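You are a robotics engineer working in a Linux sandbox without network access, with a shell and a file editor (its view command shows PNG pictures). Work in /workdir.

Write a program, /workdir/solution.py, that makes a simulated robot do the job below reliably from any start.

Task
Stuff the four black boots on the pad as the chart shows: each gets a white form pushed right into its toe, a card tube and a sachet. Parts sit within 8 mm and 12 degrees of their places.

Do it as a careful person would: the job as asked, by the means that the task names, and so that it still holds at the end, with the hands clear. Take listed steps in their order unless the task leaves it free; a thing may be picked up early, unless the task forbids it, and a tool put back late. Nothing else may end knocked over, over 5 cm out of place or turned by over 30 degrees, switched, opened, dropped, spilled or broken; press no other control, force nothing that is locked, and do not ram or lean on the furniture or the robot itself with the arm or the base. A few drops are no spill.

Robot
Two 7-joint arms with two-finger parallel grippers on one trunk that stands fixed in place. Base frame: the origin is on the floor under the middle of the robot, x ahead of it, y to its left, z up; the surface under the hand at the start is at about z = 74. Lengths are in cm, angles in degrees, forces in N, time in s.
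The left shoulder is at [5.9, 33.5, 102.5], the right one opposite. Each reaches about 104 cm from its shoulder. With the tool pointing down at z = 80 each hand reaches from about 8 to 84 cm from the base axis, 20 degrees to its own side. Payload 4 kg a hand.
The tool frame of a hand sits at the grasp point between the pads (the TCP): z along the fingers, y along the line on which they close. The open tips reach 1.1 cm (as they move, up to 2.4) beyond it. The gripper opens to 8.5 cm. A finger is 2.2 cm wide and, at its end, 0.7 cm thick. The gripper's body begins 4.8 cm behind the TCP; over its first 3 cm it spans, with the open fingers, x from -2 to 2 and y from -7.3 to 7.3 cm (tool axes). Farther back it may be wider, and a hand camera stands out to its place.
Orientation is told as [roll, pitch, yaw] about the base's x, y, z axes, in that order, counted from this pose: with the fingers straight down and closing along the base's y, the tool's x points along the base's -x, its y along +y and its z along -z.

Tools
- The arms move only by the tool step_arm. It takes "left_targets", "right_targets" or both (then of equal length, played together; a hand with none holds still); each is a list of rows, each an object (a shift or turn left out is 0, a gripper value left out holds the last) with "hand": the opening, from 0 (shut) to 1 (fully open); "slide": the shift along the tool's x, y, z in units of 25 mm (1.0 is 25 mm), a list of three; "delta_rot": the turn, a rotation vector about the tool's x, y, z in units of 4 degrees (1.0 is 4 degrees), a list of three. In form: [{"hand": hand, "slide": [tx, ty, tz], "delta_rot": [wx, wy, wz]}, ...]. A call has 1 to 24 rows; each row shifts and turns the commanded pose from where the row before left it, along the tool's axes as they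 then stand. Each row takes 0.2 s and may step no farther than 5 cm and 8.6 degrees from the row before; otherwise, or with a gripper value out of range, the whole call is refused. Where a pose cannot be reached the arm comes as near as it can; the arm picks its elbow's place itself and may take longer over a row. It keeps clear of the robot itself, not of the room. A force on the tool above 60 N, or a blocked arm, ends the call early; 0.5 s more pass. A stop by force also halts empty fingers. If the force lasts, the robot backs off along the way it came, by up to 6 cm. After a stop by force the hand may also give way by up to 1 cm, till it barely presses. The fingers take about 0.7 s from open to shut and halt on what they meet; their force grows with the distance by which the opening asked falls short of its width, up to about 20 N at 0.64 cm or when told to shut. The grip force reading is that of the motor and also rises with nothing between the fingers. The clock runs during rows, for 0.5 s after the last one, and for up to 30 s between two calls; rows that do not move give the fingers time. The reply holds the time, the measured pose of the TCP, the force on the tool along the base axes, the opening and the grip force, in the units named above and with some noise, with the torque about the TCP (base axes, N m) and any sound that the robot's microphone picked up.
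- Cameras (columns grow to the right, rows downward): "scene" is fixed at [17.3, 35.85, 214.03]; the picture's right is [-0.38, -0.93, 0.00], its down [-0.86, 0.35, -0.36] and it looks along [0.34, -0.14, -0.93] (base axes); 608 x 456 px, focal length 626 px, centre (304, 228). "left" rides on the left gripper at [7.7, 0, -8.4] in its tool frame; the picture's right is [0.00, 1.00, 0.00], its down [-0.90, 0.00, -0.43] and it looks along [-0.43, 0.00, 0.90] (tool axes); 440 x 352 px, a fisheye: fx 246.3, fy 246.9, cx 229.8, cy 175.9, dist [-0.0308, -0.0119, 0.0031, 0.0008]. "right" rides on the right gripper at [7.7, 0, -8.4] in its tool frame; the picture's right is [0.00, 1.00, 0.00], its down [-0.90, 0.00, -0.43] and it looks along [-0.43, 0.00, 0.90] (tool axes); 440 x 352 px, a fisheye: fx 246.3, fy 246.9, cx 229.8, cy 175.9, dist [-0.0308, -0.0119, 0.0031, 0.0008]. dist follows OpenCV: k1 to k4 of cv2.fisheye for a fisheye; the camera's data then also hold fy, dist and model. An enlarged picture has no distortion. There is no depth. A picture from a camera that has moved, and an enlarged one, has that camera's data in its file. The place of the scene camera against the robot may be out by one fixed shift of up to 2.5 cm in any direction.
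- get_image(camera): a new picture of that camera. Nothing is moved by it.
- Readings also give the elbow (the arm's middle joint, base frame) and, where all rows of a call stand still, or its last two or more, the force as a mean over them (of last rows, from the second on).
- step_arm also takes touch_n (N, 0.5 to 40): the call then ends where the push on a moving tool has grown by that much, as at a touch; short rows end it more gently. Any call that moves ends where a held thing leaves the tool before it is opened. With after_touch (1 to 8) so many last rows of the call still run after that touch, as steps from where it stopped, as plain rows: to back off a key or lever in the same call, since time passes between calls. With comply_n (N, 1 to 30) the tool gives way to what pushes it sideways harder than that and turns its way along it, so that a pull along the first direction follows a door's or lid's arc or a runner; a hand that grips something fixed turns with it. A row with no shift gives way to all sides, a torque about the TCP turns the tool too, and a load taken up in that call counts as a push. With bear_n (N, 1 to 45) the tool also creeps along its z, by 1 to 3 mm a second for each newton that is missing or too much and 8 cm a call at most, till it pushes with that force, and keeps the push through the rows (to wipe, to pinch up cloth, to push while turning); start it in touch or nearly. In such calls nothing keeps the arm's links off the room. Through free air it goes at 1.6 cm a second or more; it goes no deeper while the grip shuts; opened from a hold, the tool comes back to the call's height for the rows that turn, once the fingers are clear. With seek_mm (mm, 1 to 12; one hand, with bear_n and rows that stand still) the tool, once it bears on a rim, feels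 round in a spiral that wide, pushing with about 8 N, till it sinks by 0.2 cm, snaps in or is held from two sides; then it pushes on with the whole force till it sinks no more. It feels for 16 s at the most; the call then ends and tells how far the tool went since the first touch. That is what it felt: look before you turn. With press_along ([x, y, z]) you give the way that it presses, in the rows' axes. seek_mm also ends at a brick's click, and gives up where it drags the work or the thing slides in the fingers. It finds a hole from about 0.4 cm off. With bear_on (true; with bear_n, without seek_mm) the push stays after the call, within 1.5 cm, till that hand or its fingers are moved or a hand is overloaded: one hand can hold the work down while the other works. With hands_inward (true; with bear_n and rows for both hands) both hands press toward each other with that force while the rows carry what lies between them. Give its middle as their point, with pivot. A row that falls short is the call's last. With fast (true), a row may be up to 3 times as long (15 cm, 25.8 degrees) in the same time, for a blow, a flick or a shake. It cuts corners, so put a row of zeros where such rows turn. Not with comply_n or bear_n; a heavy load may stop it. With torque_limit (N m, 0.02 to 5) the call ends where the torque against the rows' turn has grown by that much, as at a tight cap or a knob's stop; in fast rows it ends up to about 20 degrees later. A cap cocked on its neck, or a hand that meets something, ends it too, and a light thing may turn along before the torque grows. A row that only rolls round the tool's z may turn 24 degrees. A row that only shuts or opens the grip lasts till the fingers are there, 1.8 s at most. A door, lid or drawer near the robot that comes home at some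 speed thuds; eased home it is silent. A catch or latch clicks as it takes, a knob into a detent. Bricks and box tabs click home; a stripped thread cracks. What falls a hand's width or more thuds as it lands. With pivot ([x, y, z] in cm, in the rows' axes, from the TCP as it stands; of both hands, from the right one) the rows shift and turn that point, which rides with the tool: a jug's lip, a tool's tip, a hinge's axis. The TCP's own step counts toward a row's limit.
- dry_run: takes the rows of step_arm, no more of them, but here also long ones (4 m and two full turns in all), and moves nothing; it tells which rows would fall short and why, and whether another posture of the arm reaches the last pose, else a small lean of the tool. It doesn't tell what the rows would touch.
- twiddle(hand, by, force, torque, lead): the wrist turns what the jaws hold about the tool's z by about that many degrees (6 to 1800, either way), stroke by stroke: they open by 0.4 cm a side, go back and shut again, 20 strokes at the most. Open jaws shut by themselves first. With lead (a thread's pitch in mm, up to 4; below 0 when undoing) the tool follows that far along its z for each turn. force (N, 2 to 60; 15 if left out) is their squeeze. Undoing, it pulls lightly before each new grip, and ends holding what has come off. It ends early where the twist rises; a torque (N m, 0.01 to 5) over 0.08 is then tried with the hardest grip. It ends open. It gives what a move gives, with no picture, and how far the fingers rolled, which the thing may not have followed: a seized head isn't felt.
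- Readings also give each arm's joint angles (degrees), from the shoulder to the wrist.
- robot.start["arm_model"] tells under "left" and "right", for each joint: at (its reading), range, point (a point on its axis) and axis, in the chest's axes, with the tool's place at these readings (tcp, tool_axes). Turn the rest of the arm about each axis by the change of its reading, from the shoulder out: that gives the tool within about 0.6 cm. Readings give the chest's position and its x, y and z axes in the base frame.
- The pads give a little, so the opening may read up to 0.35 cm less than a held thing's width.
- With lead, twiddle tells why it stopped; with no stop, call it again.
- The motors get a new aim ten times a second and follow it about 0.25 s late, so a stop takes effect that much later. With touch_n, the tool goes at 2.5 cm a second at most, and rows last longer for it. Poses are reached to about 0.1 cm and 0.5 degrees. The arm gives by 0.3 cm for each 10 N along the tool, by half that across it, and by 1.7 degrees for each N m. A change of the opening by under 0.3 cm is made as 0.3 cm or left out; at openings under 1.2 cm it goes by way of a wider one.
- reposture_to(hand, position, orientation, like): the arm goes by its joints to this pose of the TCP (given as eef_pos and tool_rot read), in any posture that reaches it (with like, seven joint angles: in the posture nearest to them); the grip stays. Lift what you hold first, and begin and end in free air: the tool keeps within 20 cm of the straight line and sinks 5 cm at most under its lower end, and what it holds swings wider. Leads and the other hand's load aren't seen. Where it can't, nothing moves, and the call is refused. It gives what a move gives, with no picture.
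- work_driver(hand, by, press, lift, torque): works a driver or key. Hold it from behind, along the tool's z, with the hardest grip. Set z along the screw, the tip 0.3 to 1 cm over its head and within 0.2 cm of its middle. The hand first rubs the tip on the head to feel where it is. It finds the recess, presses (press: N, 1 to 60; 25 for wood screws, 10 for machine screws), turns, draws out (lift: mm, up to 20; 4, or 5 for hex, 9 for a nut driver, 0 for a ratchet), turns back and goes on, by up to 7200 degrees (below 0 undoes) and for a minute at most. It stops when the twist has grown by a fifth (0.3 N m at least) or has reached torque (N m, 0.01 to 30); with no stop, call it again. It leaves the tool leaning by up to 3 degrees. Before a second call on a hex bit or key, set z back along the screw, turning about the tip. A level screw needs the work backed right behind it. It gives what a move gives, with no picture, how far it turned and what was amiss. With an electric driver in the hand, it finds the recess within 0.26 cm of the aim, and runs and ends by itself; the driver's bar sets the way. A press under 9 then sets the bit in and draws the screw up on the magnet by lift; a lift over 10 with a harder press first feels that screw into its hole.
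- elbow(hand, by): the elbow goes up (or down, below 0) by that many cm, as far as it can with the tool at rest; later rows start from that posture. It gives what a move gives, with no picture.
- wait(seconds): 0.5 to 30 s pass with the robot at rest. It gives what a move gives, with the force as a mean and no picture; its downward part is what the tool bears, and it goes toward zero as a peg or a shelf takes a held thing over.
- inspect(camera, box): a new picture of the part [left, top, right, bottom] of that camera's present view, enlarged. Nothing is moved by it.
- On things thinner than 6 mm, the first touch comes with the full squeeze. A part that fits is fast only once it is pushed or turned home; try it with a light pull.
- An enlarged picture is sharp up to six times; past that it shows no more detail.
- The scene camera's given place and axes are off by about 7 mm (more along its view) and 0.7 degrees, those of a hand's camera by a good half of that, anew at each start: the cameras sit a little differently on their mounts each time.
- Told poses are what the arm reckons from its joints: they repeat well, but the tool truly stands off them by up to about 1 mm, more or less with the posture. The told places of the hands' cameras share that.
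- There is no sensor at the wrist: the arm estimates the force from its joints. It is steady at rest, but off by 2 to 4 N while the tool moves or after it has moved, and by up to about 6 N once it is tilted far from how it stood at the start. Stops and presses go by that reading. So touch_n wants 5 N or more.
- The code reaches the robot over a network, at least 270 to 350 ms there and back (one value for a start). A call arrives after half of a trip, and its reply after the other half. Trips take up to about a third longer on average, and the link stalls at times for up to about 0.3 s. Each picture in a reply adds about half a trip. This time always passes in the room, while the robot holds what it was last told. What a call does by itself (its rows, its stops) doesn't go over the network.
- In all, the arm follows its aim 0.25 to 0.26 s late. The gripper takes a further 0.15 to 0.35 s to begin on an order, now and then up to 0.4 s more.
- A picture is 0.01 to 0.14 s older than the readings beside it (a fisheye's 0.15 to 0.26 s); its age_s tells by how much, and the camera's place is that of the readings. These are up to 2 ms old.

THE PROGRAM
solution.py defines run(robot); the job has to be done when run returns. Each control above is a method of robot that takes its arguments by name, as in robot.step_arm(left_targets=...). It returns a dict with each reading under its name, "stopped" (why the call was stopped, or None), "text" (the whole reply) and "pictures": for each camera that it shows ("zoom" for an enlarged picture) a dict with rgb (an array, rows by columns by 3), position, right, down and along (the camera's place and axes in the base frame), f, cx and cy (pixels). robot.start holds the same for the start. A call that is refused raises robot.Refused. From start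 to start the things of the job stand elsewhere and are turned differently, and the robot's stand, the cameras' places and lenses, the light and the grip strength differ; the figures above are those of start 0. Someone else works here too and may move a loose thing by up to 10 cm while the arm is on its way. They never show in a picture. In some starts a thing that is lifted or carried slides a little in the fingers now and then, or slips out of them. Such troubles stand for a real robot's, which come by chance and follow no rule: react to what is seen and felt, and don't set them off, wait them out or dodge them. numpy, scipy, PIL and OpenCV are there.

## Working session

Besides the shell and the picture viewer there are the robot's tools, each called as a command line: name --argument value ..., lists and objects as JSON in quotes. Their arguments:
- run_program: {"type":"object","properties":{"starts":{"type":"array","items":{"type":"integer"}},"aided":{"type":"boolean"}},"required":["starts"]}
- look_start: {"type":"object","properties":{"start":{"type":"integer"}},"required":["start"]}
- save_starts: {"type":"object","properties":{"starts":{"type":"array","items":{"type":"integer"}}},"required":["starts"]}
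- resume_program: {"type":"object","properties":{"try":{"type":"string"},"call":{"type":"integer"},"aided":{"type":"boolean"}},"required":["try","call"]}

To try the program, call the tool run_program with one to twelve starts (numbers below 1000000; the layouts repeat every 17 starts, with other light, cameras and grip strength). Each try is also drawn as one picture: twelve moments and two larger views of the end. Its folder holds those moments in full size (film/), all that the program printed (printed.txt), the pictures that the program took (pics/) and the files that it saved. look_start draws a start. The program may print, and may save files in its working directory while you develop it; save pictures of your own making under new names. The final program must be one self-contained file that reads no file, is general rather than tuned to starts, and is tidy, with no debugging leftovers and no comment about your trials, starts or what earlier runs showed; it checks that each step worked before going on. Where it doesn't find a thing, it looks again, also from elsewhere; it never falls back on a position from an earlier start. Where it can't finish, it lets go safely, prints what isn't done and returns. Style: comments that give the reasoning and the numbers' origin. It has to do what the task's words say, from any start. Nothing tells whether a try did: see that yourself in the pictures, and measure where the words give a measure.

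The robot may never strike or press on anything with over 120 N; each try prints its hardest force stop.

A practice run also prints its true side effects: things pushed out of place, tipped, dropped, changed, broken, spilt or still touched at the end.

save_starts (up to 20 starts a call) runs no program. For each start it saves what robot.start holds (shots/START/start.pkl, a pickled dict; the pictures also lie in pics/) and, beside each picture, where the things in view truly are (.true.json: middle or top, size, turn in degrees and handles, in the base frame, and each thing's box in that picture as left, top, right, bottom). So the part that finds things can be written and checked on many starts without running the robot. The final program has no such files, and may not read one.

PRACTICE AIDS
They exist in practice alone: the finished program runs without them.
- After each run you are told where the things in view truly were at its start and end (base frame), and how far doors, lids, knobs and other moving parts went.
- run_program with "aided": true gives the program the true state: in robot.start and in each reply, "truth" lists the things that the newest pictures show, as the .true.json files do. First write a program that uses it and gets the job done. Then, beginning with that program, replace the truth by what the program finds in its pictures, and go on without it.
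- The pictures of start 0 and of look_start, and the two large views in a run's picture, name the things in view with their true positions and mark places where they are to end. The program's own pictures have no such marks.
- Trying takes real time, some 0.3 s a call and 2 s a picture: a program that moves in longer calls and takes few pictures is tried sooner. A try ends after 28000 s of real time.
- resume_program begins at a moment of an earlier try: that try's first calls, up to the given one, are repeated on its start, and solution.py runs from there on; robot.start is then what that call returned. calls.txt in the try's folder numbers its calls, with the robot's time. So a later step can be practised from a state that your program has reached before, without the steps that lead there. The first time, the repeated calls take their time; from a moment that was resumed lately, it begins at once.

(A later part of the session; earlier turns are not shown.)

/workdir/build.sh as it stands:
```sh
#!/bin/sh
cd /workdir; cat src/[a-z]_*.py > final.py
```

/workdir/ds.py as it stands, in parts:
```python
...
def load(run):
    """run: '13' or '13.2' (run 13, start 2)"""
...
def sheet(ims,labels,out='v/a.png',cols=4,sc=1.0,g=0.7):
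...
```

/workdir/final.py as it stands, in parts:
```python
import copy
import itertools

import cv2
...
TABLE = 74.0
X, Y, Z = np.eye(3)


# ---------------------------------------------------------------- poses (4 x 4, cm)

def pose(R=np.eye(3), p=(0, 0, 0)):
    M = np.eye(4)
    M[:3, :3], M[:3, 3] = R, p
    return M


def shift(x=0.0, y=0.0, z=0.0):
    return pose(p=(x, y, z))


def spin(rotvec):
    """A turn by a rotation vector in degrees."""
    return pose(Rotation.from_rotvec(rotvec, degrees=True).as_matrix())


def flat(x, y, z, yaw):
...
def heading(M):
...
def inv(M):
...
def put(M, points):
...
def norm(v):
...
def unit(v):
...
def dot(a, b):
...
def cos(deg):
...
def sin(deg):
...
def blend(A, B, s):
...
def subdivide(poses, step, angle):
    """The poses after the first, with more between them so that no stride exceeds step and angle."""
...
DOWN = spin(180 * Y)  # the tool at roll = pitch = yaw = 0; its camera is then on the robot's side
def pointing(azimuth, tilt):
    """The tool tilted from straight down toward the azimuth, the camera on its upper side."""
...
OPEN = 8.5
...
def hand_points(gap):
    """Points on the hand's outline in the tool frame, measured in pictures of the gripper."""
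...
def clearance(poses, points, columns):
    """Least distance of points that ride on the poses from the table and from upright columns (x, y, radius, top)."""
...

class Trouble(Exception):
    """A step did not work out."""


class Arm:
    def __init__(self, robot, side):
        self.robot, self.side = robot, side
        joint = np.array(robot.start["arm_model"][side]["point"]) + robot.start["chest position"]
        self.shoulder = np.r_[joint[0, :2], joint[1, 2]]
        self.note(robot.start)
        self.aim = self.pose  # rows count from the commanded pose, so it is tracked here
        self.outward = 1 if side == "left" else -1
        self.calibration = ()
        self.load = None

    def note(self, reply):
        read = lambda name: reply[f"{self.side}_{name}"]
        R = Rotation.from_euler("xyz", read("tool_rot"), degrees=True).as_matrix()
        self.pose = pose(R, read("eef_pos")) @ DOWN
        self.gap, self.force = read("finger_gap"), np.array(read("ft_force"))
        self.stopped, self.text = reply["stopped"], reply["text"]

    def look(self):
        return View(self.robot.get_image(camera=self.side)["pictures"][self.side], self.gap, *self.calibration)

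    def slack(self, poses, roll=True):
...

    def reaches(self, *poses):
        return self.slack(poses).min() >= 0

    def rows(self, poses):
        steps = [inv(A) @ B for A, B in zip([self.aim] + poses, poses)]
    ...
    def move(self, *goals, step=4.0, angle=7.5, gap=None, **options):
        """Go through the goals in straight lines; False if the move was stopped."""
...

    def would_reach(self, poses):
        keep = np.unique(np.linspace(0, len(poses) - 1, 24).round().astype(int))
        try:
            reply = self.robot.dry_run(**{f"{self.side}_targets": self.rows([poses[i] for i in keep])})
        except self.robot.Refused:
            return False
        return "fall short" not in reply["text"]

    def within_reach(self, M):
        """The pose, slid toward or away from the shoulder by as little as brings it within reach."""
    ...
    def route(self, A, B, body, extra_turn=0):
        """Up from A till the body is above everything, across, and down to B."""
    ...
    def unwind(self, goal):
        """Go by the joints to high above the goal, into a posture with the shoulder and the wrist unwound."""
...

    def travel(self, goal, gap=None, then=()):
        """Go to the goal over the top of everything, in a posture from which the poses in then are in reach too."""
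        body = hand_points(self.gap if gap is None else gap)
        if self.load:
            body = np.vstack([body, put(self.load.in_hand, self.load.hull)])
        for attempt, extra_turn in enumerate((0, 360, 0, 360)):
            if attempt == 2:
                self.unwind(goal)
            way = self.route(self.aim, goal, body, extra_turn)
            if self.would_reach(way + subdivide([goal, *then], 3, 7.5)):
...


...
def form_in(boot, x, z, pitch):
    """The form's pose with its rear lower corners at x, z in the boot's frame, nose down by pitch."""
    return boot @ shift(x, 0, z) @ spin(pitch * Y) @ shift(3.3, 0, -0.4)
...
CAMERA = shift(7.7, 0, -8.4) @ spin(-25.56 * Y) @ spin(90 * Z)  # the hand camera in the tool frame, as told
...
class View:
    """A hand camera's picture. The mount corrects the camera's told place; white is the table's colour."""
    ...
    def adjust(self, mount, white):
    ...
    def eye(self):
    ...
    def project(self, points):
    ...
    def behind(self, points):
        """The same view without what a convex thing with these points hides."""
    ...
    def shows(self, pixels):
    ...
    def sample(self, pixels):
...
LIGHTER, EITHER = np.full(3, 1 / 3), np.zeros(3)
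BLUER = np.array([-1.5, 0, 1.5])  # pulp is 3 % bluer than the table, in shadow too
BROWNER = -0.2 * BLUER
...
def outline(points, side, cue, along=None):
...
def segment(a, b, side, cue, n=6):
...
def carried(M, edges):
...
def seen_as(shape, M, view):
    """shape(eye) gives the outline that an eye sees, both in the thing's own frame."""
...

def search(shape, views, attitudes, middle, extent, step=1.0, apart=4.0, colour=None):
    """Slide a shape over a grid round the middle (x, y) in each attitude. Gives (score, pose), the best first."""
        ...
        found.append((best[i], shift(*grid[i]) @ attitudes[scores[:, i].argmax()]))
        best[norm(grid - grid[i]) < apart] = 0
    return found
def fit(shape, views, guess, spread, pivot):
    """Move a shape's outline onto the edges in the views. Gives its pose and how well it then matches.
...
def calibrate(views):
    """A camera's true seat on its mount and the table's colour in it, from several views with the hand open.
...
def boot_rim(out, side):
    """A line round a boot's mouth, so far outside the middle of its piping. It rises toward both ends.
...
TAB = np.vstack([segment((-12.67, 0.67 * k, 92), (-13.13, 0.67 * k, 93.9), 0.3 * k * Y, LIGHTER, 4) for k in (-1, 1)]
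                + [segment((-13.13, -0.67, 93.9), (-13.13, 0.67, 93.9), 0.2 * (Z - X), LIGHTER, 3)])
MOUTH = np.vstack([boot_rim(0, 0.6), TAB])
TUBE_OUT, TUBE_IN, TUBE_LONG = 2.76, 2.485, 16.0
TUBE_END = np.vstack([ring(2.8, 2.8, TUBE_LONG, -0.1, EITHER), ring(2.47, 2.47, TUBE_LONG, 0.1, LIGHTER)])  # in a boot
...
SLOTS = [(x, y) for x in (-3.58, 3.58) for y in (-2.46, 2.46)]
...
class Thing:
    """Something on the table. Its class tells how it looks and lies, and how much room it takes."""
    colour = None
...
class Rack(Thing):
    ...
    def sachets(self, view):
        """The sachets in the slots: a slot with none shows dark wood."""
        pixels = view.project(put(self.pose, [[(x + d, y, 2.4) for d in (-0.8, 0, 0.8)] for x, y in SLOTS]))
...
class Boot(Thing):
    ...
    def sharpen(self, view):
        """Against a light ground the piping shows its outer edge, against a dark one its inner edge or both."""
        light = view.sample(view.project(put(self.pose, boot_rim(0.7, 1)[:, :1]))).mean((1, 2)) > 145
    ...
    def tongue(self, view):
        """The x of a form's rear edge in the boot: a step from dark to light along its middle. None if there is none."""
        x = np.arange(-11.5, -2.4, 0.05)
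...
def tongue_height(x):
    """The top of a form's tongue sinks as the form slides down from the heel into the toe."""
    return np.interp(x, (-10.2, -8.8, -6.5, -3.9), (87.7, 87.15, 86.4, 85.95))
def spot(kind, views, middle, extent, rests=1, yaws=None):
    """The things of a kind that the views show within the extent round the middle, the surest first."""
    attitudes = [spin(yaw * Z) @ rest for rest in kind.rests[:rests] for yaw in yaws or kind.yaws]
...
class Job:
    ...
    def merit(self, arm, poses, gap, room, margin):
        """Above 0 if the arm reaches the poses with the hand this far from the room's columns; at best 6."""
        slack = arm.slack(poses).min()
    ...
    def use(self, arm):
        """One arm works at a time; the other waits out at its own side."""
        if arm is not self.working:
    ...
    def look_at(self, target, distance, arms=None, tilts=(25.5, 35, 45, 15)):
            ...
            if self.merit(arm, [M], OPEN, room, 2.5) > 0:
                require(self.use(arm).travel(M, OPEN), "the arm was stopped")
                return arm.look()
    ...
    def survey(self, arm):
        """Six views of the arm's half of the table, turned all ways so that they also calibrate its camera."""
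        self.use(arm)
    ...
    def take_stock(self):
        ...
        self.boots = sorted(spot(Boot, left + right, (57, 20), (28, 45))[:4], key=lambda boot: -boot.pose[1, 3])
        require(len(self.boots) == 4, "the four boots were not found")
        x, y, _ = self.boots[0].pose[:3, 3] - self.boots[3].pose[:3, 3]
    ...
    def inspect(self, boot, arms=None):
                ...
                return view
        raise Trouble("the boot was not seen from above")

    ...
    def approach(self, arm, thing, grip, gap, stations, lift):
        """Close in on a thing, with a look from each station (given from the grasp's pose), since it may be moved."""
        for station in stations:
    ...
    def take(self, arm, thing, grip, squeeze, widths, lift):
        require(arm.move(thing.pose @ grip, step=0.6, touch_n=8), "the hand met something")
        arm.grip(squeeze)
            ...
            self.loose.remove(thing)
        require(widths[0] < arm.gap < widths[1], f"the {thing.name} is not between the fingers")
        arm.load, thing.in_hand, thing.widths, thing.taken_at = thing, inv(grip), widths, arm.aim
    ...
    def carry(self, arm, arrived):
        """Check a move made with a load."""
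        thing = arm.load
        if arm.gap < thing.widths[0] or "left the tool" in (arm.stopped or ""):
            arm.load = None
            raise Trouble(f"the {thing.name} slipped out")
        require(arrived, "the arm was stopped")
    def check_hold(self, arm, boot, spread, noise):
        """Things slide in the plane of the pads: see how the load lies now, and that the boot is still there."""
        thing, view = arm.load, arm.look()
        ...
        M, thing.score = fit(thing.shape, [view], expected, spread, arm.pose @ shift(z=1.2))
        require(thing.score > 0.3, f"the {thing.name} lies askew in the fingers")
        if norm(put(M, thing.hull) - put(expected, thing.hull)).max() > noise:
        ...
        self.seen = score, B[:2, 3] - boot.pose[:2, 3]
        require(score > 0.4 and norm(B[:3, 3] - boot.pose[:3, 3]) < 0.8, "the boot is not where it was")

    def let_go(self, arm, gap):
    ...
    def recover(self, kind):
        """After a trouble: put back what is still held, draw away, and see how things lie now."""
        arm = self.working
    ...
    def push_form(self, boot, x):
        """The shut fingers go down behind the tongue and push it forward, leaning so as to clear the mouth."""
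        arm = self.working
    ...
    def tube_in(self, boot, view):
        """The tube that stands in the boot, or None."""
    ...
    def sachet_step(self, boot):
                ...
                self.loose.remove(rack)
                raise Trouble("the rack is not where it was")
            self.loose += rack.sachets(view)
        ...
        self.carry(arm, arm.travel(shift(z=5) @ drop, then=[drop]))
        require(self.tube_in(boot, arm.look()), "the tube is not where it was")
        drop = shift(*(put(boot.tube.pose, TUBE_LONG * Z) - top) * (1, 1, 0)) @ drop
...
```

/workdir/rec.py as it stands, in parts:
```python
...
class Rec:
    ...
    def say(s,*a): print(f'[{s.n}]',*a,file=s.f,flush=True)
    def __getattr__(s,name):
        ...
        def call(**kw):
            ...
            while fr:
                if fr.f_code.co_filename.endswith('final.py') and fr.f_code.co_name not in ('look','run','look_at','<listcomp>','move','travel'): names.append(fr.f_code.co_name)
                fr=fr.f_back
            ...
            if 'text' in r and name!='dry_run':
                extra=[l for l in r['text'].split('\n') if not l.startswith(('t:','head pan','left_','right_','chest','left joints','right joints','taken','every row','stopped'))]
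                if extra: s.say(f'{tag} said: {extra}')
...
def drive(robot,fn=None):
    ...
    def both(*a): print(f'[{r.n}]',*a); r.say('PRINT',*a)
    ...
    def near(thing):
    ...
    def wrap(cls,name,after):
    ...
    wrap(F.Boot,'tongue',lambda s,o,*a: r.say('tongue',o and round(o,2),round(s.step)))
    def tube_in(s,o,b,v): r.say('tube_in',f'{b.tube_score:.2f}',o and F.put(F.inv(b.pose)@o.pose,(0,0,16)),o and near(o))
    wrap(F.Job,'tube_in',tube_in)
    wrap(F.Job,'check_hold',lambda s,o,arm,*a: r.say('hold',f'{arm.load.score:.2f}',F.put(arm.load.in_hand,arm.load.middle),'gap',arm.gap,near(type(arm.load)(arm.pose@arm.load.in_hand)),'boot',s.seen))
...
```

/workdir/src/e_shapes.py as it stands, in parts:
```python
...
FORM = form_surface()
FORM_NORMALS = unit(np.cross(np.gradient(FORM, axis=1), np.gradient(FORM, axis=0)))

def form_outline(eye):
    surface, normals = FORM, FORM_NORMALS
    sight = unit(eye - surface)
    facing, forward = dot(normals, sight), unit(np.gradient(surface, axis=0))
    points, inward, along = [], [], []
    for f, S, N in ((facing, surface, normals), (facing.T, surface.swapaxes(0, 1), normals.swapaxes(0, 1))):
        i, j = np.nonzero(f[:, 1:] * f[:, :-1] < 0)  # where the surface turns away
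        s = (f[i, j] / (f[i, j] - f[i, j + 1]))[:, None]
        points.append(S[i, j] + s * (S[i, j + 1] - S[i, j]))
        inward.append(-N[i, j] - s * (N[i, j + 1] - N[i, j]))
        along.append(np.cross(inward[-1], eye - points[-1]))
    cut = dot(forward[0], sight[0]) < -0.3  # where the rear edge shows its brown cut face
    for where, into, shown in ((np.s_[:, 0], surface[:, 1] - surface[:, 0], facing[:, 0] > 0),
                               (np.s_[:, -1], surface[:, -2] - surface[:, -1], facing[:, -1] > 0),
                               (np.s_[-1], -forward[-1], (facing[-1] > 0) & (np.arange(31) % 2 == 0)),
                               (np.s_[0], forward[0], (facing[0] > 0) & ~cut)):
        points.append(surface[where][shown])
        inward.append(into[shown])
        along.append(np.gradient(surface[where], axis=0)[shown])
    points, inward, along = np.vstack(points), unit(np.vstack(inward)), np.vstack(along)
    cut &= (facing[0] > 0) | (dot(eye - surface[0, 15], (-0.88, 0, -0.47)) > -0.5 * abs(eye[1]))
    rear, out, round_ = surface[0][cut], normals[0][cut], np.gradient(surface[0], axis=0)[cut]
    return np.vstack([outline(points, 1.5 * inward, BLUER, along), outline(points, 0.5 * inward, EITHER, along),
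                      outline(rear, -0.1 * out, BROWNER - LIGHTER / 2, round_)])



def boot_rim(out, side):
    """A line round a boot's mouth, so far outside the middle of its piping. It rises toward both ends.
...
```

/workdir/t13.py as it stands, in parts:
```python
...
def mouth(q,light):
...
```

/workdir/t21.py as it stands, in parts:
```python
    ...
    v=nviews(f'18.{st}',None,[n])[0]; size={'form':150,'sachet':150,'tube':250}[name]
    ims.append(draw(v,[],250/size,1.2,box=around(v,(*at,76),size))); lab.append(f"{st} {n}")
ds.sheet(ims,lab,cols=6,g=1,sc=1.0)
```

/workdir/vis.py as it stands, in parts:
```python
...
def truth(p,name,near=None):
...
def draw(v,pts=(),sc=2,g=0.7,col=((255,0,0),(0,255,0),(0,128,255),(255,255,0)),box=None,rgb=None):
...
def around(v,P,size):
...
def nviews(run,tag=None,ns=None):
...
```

```bash
cd /workdir; python - <<'E'
s=open('src/e_shapes.py').read()
a=s.index("def form_outline(eye):"); b=s.index("def boot_rim")
s=s[:a]+'''def form_outline(eye):
    sight = unit(eye - FORM)
    facing, forward = dot(FORM_NORMALS, sight), unit(np.gradient(FORM, axis=0))
    points, inward, along = [], [], []
    for f, S, N in ((facing, FORM, FORM_NORMALS), (facing.T, FORM.swapaxes(0, 1), FORM_NORMALS.swapaxes(0, 1))):
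        i, j = np.nonzero(f[:, 1:] * f[:, :-1] < 0)  # where the surface turns away
        s = (f[i, j] / (f[i, j] - f[i, j + 1]))[:, None]
        points.append(S[i, j] + s * (S[i, j + 1] - S[i, j]))
        inward.append(-N[i, j] - s * (N[i, j + 1] - N[i, j]))
        along.append(np.cross(inward[-1], eye - points[-1]))
    outside, below = facing > 0, eye[2] < 0
    cut = dot(forward[0], sight[0]) < -0.3  # where the rear edge shows its brown cut face
    for where, into, shown in ((np.s_[:, 0], FORM[:, 1] - FORM[:, 0], outside[:, 0] != below),
                               (np.s_[:, -1], FORM[:, -2] - FORM[:, -1], outside[:, -1] != below),
                               (np.s_[-1, ::2], -forward[-1, ::2], outside[-1, ::2] != below),
                               (np.s_[0], forward[0], (outside[0] | below) & ~cut)):
        points.append(FORM[where][shown])
        inward.append(into[shown])
        along.append(np.gradient(FORM[where], axis=0)[shown])
    points, inward, along = np.vstack(points), unit(np.vstack(inward)), np.vstack(along)
    cut &= outside[0] | (dot(eye - FORM[0, 15], (-0.88, 0, -0.47)) > -0.5 * abs(eye[1]))  # the eye is behind the rear edge
    rear, out, round_ = FORM[0][cut], FORM_NORMALS[0][cut], np.gradient(FORM[0], axis=0)[cut]
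    return np.vstack([outline(points, 1.5 * inward, BLUER, along), outline(points, 0.5 * inward, EITHER, along),
                      outline(rear, -0.1 * out, BROWNER - LIGHTER / 2, round_)])


'''+s[b:]
open('src/e_shapes.py','w').write(s)
E
./build.sh; cat > t24.py <<'E'
from vis import *
P=FORM.reshape(-1,3)
def rest(roll):
    # pitch at which tongue and toe both touch
    best=min(((put(spin(p*Y)@spin(roll*X),(0,0,3.6))[2]-put(spin(p*Y)@spin(roll*X),P)[:,2].min(),p) for p in np.arange(-10,40,0.5)))
    M=spin(best[1]*Y)@spin(roll*X); return shift(z=TABLE-put(M,P)[:,2].min())@M,best
for roll in (90,110,120,130,140,150,160,180):
    M,b=rest(roll); print(roll,np.round(b,2),'tilt',round(np.degrees(np.arccos((M@spin(3*Y))[2,2]))),round(np.degrees(np.arccos((M@spin(-3*Y))[2,2]))),put(M,(0,0,4.9))[2].round(1),M[2,3].round(2))
ims=[];lab=[]
for st,n,at in ((32,74,(31,74)),(32,86,(34,45)),(32,98,(62,47)),(33,87,(45,61)),(33,111,(65,47)),(35,87,(55,65))):
    v=nviews(f'18.{st}',None,[n])[0]; t=truth(v.p,'form',at); res=[]
    V=[v]+[w for w in nviews(f'18.{st}')[-4:-2] if any(norm(np.subtract(q['centre'],t['centre']))<0.3 for q in w.p['truth'])]
    for roll in (130,-130,180,155,-155,0):
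        A=spin(t['yaw']*Z)@(rest(roll)[0] if roll else shift(z=TABLE)); A=shift(*(t['centre']-put(A,(0,0,4.9)))*(1,1,0))@A
        M,s=fit(form_outline,V,A,(0.7,0.7,0.2,8,2,5),flat(*put(A,(0,0,4)),t['yaw'])); res.append((s,roll,M))
    s,roll,M=max(res,key=first); print(st,n,len(V),t['tilt'],[(r[1],round(r[0],2)) for r in res],Rotation.from_matrix(M[:3,:3]).as_euler('xyz',degrees=True).round(),put(M,(0,0,4.9))-t['centre'],M[2,3].round(2))
    ims.append(draw(v,[carried(M,seen_as(form_outline,M,v))[:,0]],250/150,1.2,box=around(v,(*at,76),150))); lab.append(f"{st} {n}")
ds.sheet(ims,lab,cols=6,g=1,sc=1.0)
E
python t24.py
```

```text
90 [3.15 3.  ] tilt 90 90 77.2 77.15
110 [2.49 8.  ] tilt 110 109 76.1 77.71
120 [ 2.38 11.5 ] tilt 120 119 75.7 78.14
130 [ 2.31 15.  ] tilt 129 127 75.5 78.55
140 [ 2.25 18.  ] tilt 138 135 75.3 78.87
150 [ 2.2 20.5] tilt 146 142 75.1 79.12
160 [ 2.15 22.  ] tilt 153 148 75.0 79.29
180 [ 2.08 23.5 ] tilt 160 154 74.9 79.38
32 74 3 164 [(130, np.float64(0.3)), (-130, np.float64(0.25)), (180, np.float64(0.67)), (155, np.float64(0.67)), (-155, np.float64(0.66)), (0, np.float64(0.45))] [180.  14.  -2.] [0.04 0.09 0.08] 78.95
32 86 3 162 [(130, np.float64(0.31)), (-130, np.float64(0.28)), (180, np.float64(0.61)), (155, np.float64(0.61)), (-155, np.float64(0.51)), (0, np.float64(0.44))] [175.  15.  10.] [0.07 0.05 0.1 ] 79.42
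32 98 3 152 [(130, np.float64(0.28)), (-130, np.float64(0.19)), (180, np.float64(0.53)), (155, np.float64(0.53)), (-155, np.float64(0.31)), (0, np.float64(0.31))] [170.  24. -15.] [ 0.02 -0.06 -0.17] 79.53
33 87 3 161 [(130, np.float64(0.32)), (-130, np.float64(0.27)), (180, np.float64(0.6)), (155, np.float64(0.52)), (-155, np.float64(0.55)), (0, np.float64(0.55))] [-179.   18.   -3.] [-0.21  0.07 -0.61] 78.45
33 111 3 129 [(130, np.float64(0.67)), (-130, np.float64(0.19)), (180, np.float64(0.26)), (155, np.float64(0.65)), (-155, np.float64(0.21)), (0, np.float64(0.3))] [134.  18. -17.] [ 0.09  0.12 -0.77] 78.06
35 87 1 129 [(130, np.float64(0.23)), (-130, np.float64(0.6)), (180, np.float64(0.35)), (155, np.float64(0.22)), (-155, np.float64(0.59)), (0, np.float64(0.51))] [-135.   16.    8.] [-0.03 -0.07 -0.53] 78.41
```

View /workdir/v/a.png

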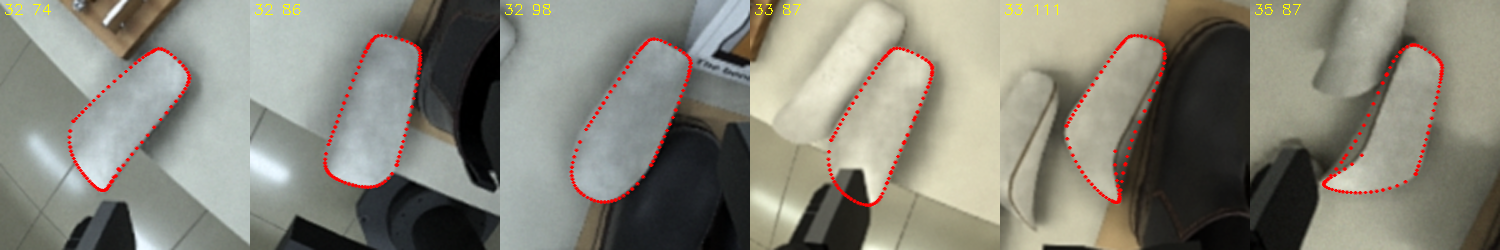

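```bash
cd /workdir; cp -r src src_old17; cat > src/c_parts.py <<'E'
E
rm src/c_parts.py
cat >> src/e_shapes.py <<'E'


def sachet_outline(eye):
    """A sachet is a pillow of 4 x 0.8 x 5.2 cm. Its frame lies in its lower seam, x along that."""
    corners = np.array([(-2, 0, 0), (2, 0, 0), (2, 0, 5.2), (-2, 0, 5.2)])
    edges = np.vstack([segment(corners[i - 1], corners[i], 0.5 * unit(corners[i - 2] - corners[i - 1]), BLUER, 8)
                       for i in range(4)])
    return edges if abs(unit(eye - 2.6 * Z)[1]) > 0.25 else edges[:0]  # edge-on it has no outline of use
E
cat > src/f_things.py <<'E'


# ---------------------------------------------------------------- the things

def turned(rest, yaws):
    return [spin(yaw * Z) @ rest for yaw in yaws]


def resting(height, roll=0, pitch=0):
    return shift(z=TABLE + height) @ spin(pitch * Y) @ spin(roll * X)


class Thing:
    """Something on the table. Its class tells how it looks and lies, and how much room it takes."""
    shape = colour = None
    standing, fallen = [], []  # attitudes: the usual ones, and groups of those in which it may land if dropped
    wobble = 0  # degrees by which it may lie off a fallen attitude
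    middle, hull, apart = (0, 0, 0), None, 0  # points in its own frame; two finds nearer than apart are one thing
    hint, sure = 0.5, 0.5  # the search score worth a fit, and the match that settles it: above those of false finds

    def __init__(self, M):
        self.pose, self.score = M, 0
        self.grip = self.in_hand = self.taken_at = None

    @property
    def name(self):
        return type(self).__name__.lower()

    @property
    def centre(self):
        return put(self.pose, self.middle)

    @property
    def upright(self):
        return self.pose[2, 2] > 0.97

    def columns(self):
        points = put(self.pose, self.hull)
        return np.c_[points[:, :2], np.full(len(points), 0.4), points[:, 2]]

    def refit(self, views, spread=1.0):
        """Follow the thing to where the views show it. False if they do not show it nearby."""
        turn = 0 if self.upright and len(self.standing) == 1 else 6 * spread
        tilt = 0 if self.upright or len(views) < 2 else self.wobble  # one view tells no depth
        M, self.score = fit(self.shape, views, self.pose, (spread, spread, tilt / 20, tilt, tilt, turn), shift(*self.centre))
        if self.score >= self.sure:
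            self.pose = M
        return self.score >= self.sure


class Form(Thing):
    shape, colour = staticmethod(form_outline), staticmethod(pulp_colour)
    standing = turned(resting(0), range(-45, 46, 15))
    # On its feet, on its back or on either side. It is much alike from both ends, so each way round is a group.
    fallen = [turned(rest, range(yaw, yaw + 180, 15)) for yaw in (-90, 90)
              for rest in (resting(0), resting(5.4, 180, 23), resting(4.5, 132, 16), resting(4.5, -132, 16))]
    wobble, middle, hull, apart = 5, (0, 0, 3), FORM[::4, ::5].reshape(-1, 3), 6
    hint, sure = 0.33, 0.36


class Tube(Thing):
    shape = staticmethod(tube_outline)
    standing = [resting(0)]
    fallen = [standing, turned(resting(TUBE_OUT, 0, 90) @ shift(z=-8), range(0, 180, 12))]
    middle, apart = (0, 0, 8), 5
    hull = np.array([(2.6 * cos(a), 2.6 * sin(a), z) for a in range(0, 360, 30) for z in (0, 4, 8, 12, 16)])
    hint = 0.4

    def columns(self):
        return np.insert(put(self.pose, [TUBE_LONG * Z]), 2, 2.9, 1) if self.upright else super().columns()

    def alike(self):
        """The poses that are the same as its own."""
        return [self.pose @ end @ spin(yaw * Z) for end in (np.eye(4), shift(z=TUBE_LONG) @ spin(180 * X)) for yaw in YAWS]


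class Sachet(Thing):
    shape = staticmethod(sachet_outline)
    # Flat on the table or the rack, propped against the rack, or on edge: in its slot, aslant in it, on the table.
    fallen = [turned(resting(height, roll, pitch) @ shift(z=-2.6), range(0, turn, 15)) for height, roll, pitch, turn in
              ((0.4, 90, 0, 180), (2.6, 90, 0, 180), (1.5, 60, 0, 360), (3.05, 0, 0, 180), (3.7, 0, 45, 360), (2, 0, 90, 180))]
    wobble, middle, apart = 12, (0, 0, 2.6), 2.5
    hull = np.array(list(itertools.product((-1.8, -0.6, 0.6, 1.8), [0], (0.2, 2.6, 5.2))))

    def alike(self):
        return [self.pose @ end @ spin(yaw * Z) for end in (np.eye(4), shift(z=5.2) @ spin(180 * X)) for yaw in (0, 180)]


class Rack(Thing):
    shape = staticmethod(rack_outline)
    standing = turned(resting(0), range(0, 180, 12))
    fallen = [standing]
    middle, apart = (0, 0, 2), 8
    hull = np.array(list(itertools.product(np.linspace(-6.8, 6.8, 9), np.linspace(-4.3, 4.3, 6), [2.2])))
    hint, sure = 0.6, 0.47

    def sachets(self, view):
        """The sachets in the slots: a slot with none shows dark wood."""
        pixels = view.project(put(self.pose, [[(x + d, y, 2.4) for d in (-0.8, 0, 0.8)] for x, y in SLOTS]))
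        tone = view.sample(pixels).mean(1)
        filled = (tone[:, 2] - tone[:, 0] > -14) & (tone[:, 1] > 130) & view.shows(pixels).all(1)
        return [Sachet(self.pose @ shift(x, y, 0.45)) for (x, y), there in zip(SLOTS, filled) if there]


HEEL = shift(-8.28, 0, 77.85) @ spin(1.65 * Y)  # a tube's place in a boot: the insole slopes forward a little


def tongue_height(x):
    """The top of a form's tongue sinks as the form slides down from the heel into the toe."""
    return np.interp(x, (-10.2, -8.8, -6.5, -3.9), (87.7, 87.15, 86.4, 85.95))


class Boot(Thing):
    shape = staticmethod(lambda eye: MOUTH)
    standing = turned(np.eye(4), range(-30, 31, 15))
    middle, apart = (-6.85, 0, 91), 8
    hint = 0.55

    def __init__(self, M):
        super().__init__(M)
        self.mark, self.tube, self.nudges = None, None, 0

    def columns(self):
        # x, radius and top of the shaft, the pull tab and the vamp
        own = np.array([(-6.6, 3.9, 90.9), (-9.3, 3.3, 91.3), (-3.9, 3.3, 91.3), (-11.5, 1.5, 91.4), (-13, 0.8, 94.1),
                        (1, 4.7, 85), (6, 5, 82), (9, 4.5, 81)])
        return np.c_[put(self.pose, own[:, :1] * X)[:, :2], own[:, 1:]]

    def sharpen(self, view):
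        """Against a light ground the piping shows its outer edge, against a dark one its inner edge or both."""
        light = view.sample(view.project(put(self.pose, boot_rim(0.7, 1)[:, :1]))).mean((1, 2)) > 145
        edges = np.vstack([boot_rim(0.08, 1)[light], boot_rim(-0.09, 1)[~light], boot_rim(0.18, -1)[~light], TAB])
        self.pose = fit(lambda eye: edges, [view], self.pose, (0.3, 0.3, 0, 0, 0, 2), shift(*self.centre))[0]

    def tongue(self, view):
        """The x of a form's rear edge in the boot: a step from dark to light along its middle. None if there is none."""
        x = np.arange(-11.5, -2.4, 0.05)
        line = np.c_[x, 0 * x, tongue_height(x)]
        tone = view.sample(view.project(put(self.pose, [line + y * Y for y in (-0.8, -0.4, 0, 0.4, 0.8)]))).mean((0, 2))
        step = tone[12:] - tone[:-12]  # 60 or more at a tongue, under 20 in an empty boot
        self.step = step.max()
        return np.average(x[6:-6], weights=np.maximum(step - 0.8 * step.max(), 0)) if step.max() > 35 else None

    def see_tube(self, view):
        """Note where a tube's upper end shows in the boot. False if none does."""
        M, score = fit(lambda eye: TUBE_END, [view], self.pose @ HEEL, (1.6, 0.8, 0.4, 0, 0, 0), self.pose)
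        self.tube_score = score
        self.tube = Tube(M) if score > 0.6 else None  # 0.9 or more with a tube, up to 0.45 without
        return self.tube is not None

    def sachet_aside(self, zoom):
        """How far a sachet's top is from the tube's axis, as a vector. None if the tube is empty.

        Deep in the tube a sachet is a dim bar. The print on the insole is as bright, but it has gaps.
        """
        along, across = np.meshgrid(np.linspace(-1.3, 1.3, 14), np.linspace(-1.5, 1.5, 31))
        bars = []
        for M in turned(np.eye(4), range(0, 180, 10)):
            grid = put(self.tube.pose @ M, np.stack([along, across, 4.45 + 0 * along], -1))
            line = np.percentile(gaussian_filter(zoom.sample(zoom.project(grid)).mean(-1), 1), 25, axis=1)
            bars.append((line.max() - np.percentile(line, 30), across[line.argmax(), 0] * (self.tube.pose @ M)[:3, 1]))
        brightness, aside = max(bars, key=first)
        self.bar = brightness
        return aside if brightness > 9 else None


def spot(kind, views, middle, extent, groups=None):
    """The things of a kind that the views show within the extent round the middle, the surest first."""
    things = []
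    for attitudes in groups or [kind.standing]:
        for score, M in search(kind.shape, views, attitudes, middle, extent, 0.9, kind.colour):
            thing = kind(M)
            showing = [view for view in views if view.shows(view.project(thing.centre))]
            showing.sort(key=lambda view: -unit(view.eye - thing.centre)[2])
            if score > kind.hint and showing and thing.refit(showing[:3], 1.2):
                things.append(thing)
    found = []
    for thing in sorted(things, key=lambda thing: -thing.score):
        if all(norm(thing.centre - other.centre) > kind.apart for other in found):
            found.append(thing)
    return found
E
cat > src/g_grips.py <<'E'


# ---------------------------------------------------------------- grips

class Grip(NamedTuple):
    pose: np.ndarray  # of the tool in the thing's frame
    opening: float  # the gap to come with
    squeeze: float  # the gap asked for
    widths: tuple  # between which the gap reads when the thing is held
    release: float  # the gap to let go with
    dislike: float = 0  # in units of merit


def pinch(M, opening=2.6, dislike=0):
    """A firm hold on a thin wall, with the pads 2 cm over its edge; M lies 1 cm inside of that edge."""
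    return Grip(M @ shift(z=-1.4), opening, 0, (0.25, 1.3), 1.6, dislike)


def axes_along(z, y):
    y = unit(y - dot(y, z) * z)
    return np.c_[np.cross(y, z), y, z]


def tongue_pinch(roll, lean, side):
    """A form's tongue is part of a cylinder that slopes by 44 degrees. The fingers come from behind and aside."""
    along, out = np.array([cos(44), 0, -sin(44)]), np.array([sin(44), 0, cos(44)])
    normal, round_ = cos(roll) * out + sin(roll) * Y, cos(roll) * Y - sin(roll) * out
    middle = np.array([-7.9, 0, 9.45]) - 3.9 * out + 3.65 * normal + (lean / 90 + cos(lean)) * along
    return pose(axes_along(cos(lean) * along - sin(lean) * round_, side * normal), middle)


def wall_pinch(i, lean, side):
    """Anywhere on the form's rear edge, at its point i."""
    normal, edge = FORM_NORMALS[0, i], unit(FORM[0, i + 1] - FORM[0, i - 1])
    inward = unit(np.cross(edge, normal) * np.sign(np.cross(edge, normal)[0]))
    return pose(axes_along(cos(lean) * inward + sin(lean) * edge, side * normal), FORM[0, i] + inward)


TONGUE_GRIPS = [pinch(tongue_pinch(*angles), dislike=0.7 * k) for k, angles in
                enumerate(((18, 30, -1), (20, 35, -1), (15, 25, -1), (20, 40, -1), (18, 30, 1), (20, 35, 1)))]
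WALL_GRIPS = [pinch(wall_pinch(i, lean, side), 3.2, abs(lean) / 25)
              for i in (1, 2, 4, 7, 10, 20, 23, 26, 28, 29) for lean in range(-45, 46, 15) for side in (-1, 1)]
# A tube stands 2 cm out of a boot, so the pads go just under its end. Asking for 0.4 cm less than its width gives
# about 11 N. The steep tilts serve for a tube that lies.
TUBE_GRIPS = [Grip(shift(z=15.3) @ pointing(0, tilt) @ shift(z=-0.85), 8, 5.1, (5.18, 5.9), 6.8, abs(tilt - 20) / 15)
              for tilt in (20, 10, 30, 40, 0, 50, 58, -50, -58)]
# A sachet is taken by its faces; only one that lies flat is taken by its edges.
SACHET_GRIPS = [Grip(shift(z=4.3) @ pointing(0, tilt) @ shift(z=-1.4), 3, 0, (0.4, 1.2), 1.8, tilt / 8) for tilt in (0, 15, 30, 45)]
SACHET_GRIPS += [Grip(shift(0, 0.75 * np.sign(tilt), 4) @ pointing(90, tilt) @ shift(z=-1.9), 5.6, 3.7, (3.75, 4.4), 5, 8)
                 for tilt in ()]
E
cat > src/h_job.py <<'E'


# ---------------------------------------------------------------- the job

def form_in(boot, x, z, pitch):
    """The form's pose with its rear lower corners at x, z in the boot's frame, nose down by pitch."""
    return boot.pose @ shift(x, 0, z) @ spin(pitch * Y) @ shift(3.3, 0, -0.4)


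# The way of a form down the shaft, for form_in: steep past the mouth, then flattening under the instep.
WAY_IN = [(-10, 104, 58), (-10, 98, 64), (-9.5, 96, 64), (-8.6, 94, 64), (-7.7, 92, 64), (-7.3, 90, 64), (-7.0, 88.6, 63),
          (-6.5, 86.9, 56), (-5.9, 85, 44), (-5, 83, 32), (-4.3, 82, 26)]
HOME = -4.55  # the tongue's edge is at -3.75 when the form's tip is hard against the toe; 8 mm less will do


def up(height, M):
    return shift(z=height) @ M


class Job:
    def __init__(self, robot):
        self.arms = self.left, self.right = Arm(robot, "left"), Arm(robot, "right")
        self.working = self.left
        self.views = {}  # each arm's first look round
        self.boots, self.loose, self.pad = [], [], None
        self.sought = None  # the loose thing that is being fetched

    # ------------------------------------------------------------ getting about

    def columns(self, but=None):
        """Everything that is known to stand on the table."""
        things = self.boots + [boot.tube for boot in self.boots if boot.tube] + self.loose
        # The chart leans back from 22 cm behind the pad's middle, 26 cm high.
        chart = [] if self.pad is None else [(*put(self.pad, (24 + d, y, 0))[:2], 3, 80 + 1.73 * d)
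                                             for y in range(-20, 21, 5) for d in (0, 4, 8, 12)]
        return np.vstack([thing.columns() for thing in things if thing is not but] + [np.reshape(chart, (-1, 4))])

    @staticmethod
    def merit(arm, poses, gap, room, margin):
        """Above 0 if the arm reaches the poses with the hand this far from the room's columns; at best 6."""
        slack = arm.slack(poses).min()
        if slack < -3:
            return slack - 50
        return min(slack, 6) + 10 * min(0, clearance(poses, hand_points(gap), room) - margin)

    def use(self, arm):
        """One arm works at a time; the other waits out at its own side."""
        if arm is not self.working:
            self.working.park()
        self.working = arm
        return arm

    def look_at(self, target, distance, arms=None):
        """A view from about that far above the target, or from as near to there as an arm gets."""
        def above(arm, more, tilt, turn):
            x, y, _ = target - arm.shoulder
            M = pointing(np.degrees(np.arctan2(y, x)) + turn, tilt)
            return arm, shift(*target + (distance + more) * Z - (M @ CAMERA)[:3, 3]) @ M

        room = self.columns()
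        arms = arms or sorted(self.arms, key=lambda arm: (norm(target - arm.shoulder) > 75, arm is not self.working))
        # With the tool tilted by 25.5 degrees the camera looks straight down.
        ways = (above(*way) for way in itertools.product(arms, (0, 4, 8), (25.5, 35, 45, 15), (0, 30, -30, 60, -60, 90, -90)))
        ways = itertools.islice(((arm, M) for arm, M in ways if self.merit(arm, [M], OPEN, room, 2.5) > 0), 3)
        for arm, M in itertools.chain(ways, [(arm, arm.within_reach(above(arm, 8, 40, 0)[1])) for arm in arms]):
            if self.use(arm).finds_way(M, OPEN):
                require(arm.travel(M, OPEN), "the arm was stopped")
                return arm.look()
        raise Trouble(f"no arm gets a view of {np.round(target)}")

    # ------------------------------------------------------------ finding things

    def survey(self, arm):
        """Six views of the arm's half of the table, turned all ways so that they also calibrate its camera."""
        self.use(arm)
        views = []
        for x, y, z, azimuth, tilt in ((48, 10, 112, -60, 15), (44, 16, 114, 0, 35), (48, 26, 112, 60, 20),
                                       (58, 14, 108, -120, 5), (46, -4, 110, 20, 40), (52, 0, 110, 100, 10)):
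            y = 22 + y if arm is self.left else -8 - y
            arm.travel(arm.within_reach(shift(x, y, z) @ pointing(azimuth * arm.outward, tilt)), OPEN)
            views.append(arm.look())
        arm.calibration = calibrate(views)
        for view in views:
            view.adjust(*arm.calibration)
        return views

    def take_stock(self):
        for arm in (self.right, self.left):
            self.views[arm] = self.views.get(arm) or self.survey(arm)
        left, right = self.views[self.left], self.views[self.right]
        more = (self.look_at(np.array([x, y, 91]), 25) for x, y in itertools.product((45, 60), (20, 0, 40)))
        while len(boots := spot(Boot, left + right, (57, 20), (28, 45))[:4]) < 4:
            left.append(next(more, None))
            require(left[-1], "the four boots were not found")
        self.boots = sorted(boots, key=lambda boot: -boot.pose[1, 3])
        x, y, _ = self.boots[0].pose[:3, 3] - self.boots[3].pose[:3, 3]
        self.pad = flat(*np.mean([boot.pose[:3, 3] for boot in self.boots], 0), np.degrees(np.arctan2(-x, y)))
        for boot in self.boots[::-1]:
            self.inspect(boot)
            boot.mark = boot.pose
        self.loose = spot(Tube, right, (65, -15), (40, 40))[:4] + spot(Rack, right, (48, -15), (25, 28))[:1]
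        left += [self.look_at(put(self.pad, (x, 38, 76)), 40, [self.left]) for x in (-12, 11)]
        self.loose += spot(Form, left, put(self.pad, (2, 38, 0)), (32, 22))[:4]
        return True

    def at_hand(self, kind):
        return [thing for thing in self.loose if type(thing) is kind]

    def known(self, kind):
        """The loose things of a kind; if none is known, the table is searched, first where that kind is laid out."""
        side = 1 if kind is Form else -1
        for x, y in ((-12, 40), (14, 40), (36, 40), (-16, 10), (-16, -16), (-12, -40), (14, -40)):
            if not self.at_hand(kind):
                self.rummage(put(self.pad, (x, side * y, 0)), kind)
        if not self.at_hand(kind):
            raise Lost(f"no {kind.__name__.lower()} was found")
        return self.at_hand(kind)

    def rummage(self, place, kind):
        """Look afresh, from three sides, for things of a kind within 16 cm of a place, however they lie."""
        views = [self.look_at(np.r_[place[:2] + aside, 78], 30) for aside in ((4, 0), (-9, 10), (-9, -10))]
        # The work of the next places along the table begins 57 cm from the pad's middle.
        found = [thing for thing in spot(kind, views, place, (16, 16), kind.fallen)
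                 if abs(put(inv(self.pad), thing.centre)[1]) < 57
                 and all(norm((thing.centre - boot.centre)[:2]) > 5 for boot in self.boots)]
        self.loose = found + [old for old in self.loose if type(old) is not kind
                              or all(norm(old.centre - new.centre) > kind.apart for new in found)]
        return found

    def inspect(self, boot, arms=None):
        """Look into a boot from straight above, and note where it stands."""
        for distance in (19, 25, 22):
            view = self.look_at(put(boot.pose, (-7.3, 0, 91)), distance, arms)
            if not boot.refit([view]):
                others = [other for other in self.boots if other is not boot]
                found = [new for new in spot(Boot, [view], boot.pose[:3, 3], (12, 12))
                         if all(norm(new.centre - other.centre) > 6 for other in others)]
                boot.pose = found[0].pose if found else boot.pose
            elif norm((view.eye - boot.centre)[:2]) < 2:
                boot.sharpen(view)
                return view
        raise Trouble("the boot was not seen from above")

    # ------------------------------------------------------------ taking and carrying

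    def plan(self, things, grips, goals, rise, margin):
        """The best arm, thing and grip to bring a thing to one of the goals (dislike, pose), and the tool's pose there.

        A thing's pose is changed to the equal one that suits the grip.
        """
        def best(arm, grip, gap, choices, room, margin):
            tools = [(dislike, M, M @ grip.pose) for dislike, M in choices]
            return max([(self.merit(arm, [T, up(rise, T)], gap, room, margin) - dislike, M)
                        for dislike, M, T in tools if T[2, 2] < -0.3], key=first, default=(-99, None))

        plans = []
        for arm, grip in itertools.product(self.arms, grips):
            placing, goal = best(arm, grip, grip.release, goals, self.columns(things[0]), 1)
            for thing in things if placing > -20 else ():
                taking, M = best(arm, grip, grip.opening, [(0, M) for M in thing.alike()], self.columns(thing), margin)
                # Those nearest to the robot and the boots go first: they are in the way of the others.
                liking = thing.centre[1] / 20 - thing.centre[0] / 60 - grip.dislike + 2 * (arm is self.working)
                plans.append((min(taking, 4) + min(placing, 5) + liking, min(taking, placing), arm, thing, M, grip, goal))
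        _, least, arm, thing, M, grip, goal = max(plans, key=first, default=(0, -99) + (None,) * 5)
        if least < -8:
            raise Lost(f"no arm gets at the {things[0].name}")
        thing.pose, thing.grip = M, grip
        return self.use(arm), thing, goal @ grip.pose

    def approach(self, arm, thing, stations, landmark=None):
        """Close in on a thing, with a look from each station (given from the grasp's pose), since it may be moved."""
        self.sought, landmark = thing, landmark or thing
        for station in stations:
            goal, before = thing.pose @ thing.grip.pose, landmark.pose
            if station is stations[0]:
                require(arm.travel(station(goal), thing.grip.opening, [goal, up(8, goal)]), "the arm was stopped")
            else:
                require(arm.move(station(goal), step=2), "the arm was stopped")
            if not landmark.refit([arm.look()], 1.2 if station is stations[0] else 0.5):
                self.loose = [other for other in self.loose if other not in (thing, landmark)]
                raise Trouble(f"the {landmark.name} is not where it was")
            if landmark is not thing:
                thing.pose = landmark.pose @ inv(before) @ thing.pose

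    def take(self, arm, thing, lift):
        grip = thing.grip
        self.loose = [other for other in self.loose if other is not thing]
        require(arm.move(thing.pose @ grip.pose, step=0.6, touch_n=8), "the hand met something")
        arm.grip(grip.squeeze)
        require(grip.widths[0] < arm.gap < grip.widths[1], f"the {thing.name} is not between the fingers")
        arm.load, thing.in_hand, thing.taken_at = thing, inv(grip.pose), arm.aim
        self.carry(arm, arm.move(up(lift, arm.aim), step=1.5))

    @staticmethod
    def carry(arm, arrived):
        """Check a move made with a load."""
        thing = arm.load
        if arm.gap < thing.grip.widths[0] or "left the tool" in (arm.stopped or ""):
            arm.load = None
            thing.pose = blend(thing.pose, arm.pose @ thing.in_hand, 0.7)  # the arm stops a little after the fall
            raise Trouble(f"the {thing.name} slipped out")
        require(arrived, "the arm was stopped")

    def check_hold(self, arm, boot, spread, noise):
        """Things slide in the plane of the pads: see how the load lies now, and that the boot is still there."""
        thing, view = arm.load, arm.look()
        expected = arm.pose @ thing.in_hand
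        M, thing.score = fit(thing.shape, [view], expected, spread, arm.pose @ shift(z=1.2))
        require(thing.score > 0.3, f"the {thing.name} lies askew in the fingers")
        if norm(put(M, thing.hull) - put(expected, thing.hull)).max() > noise:
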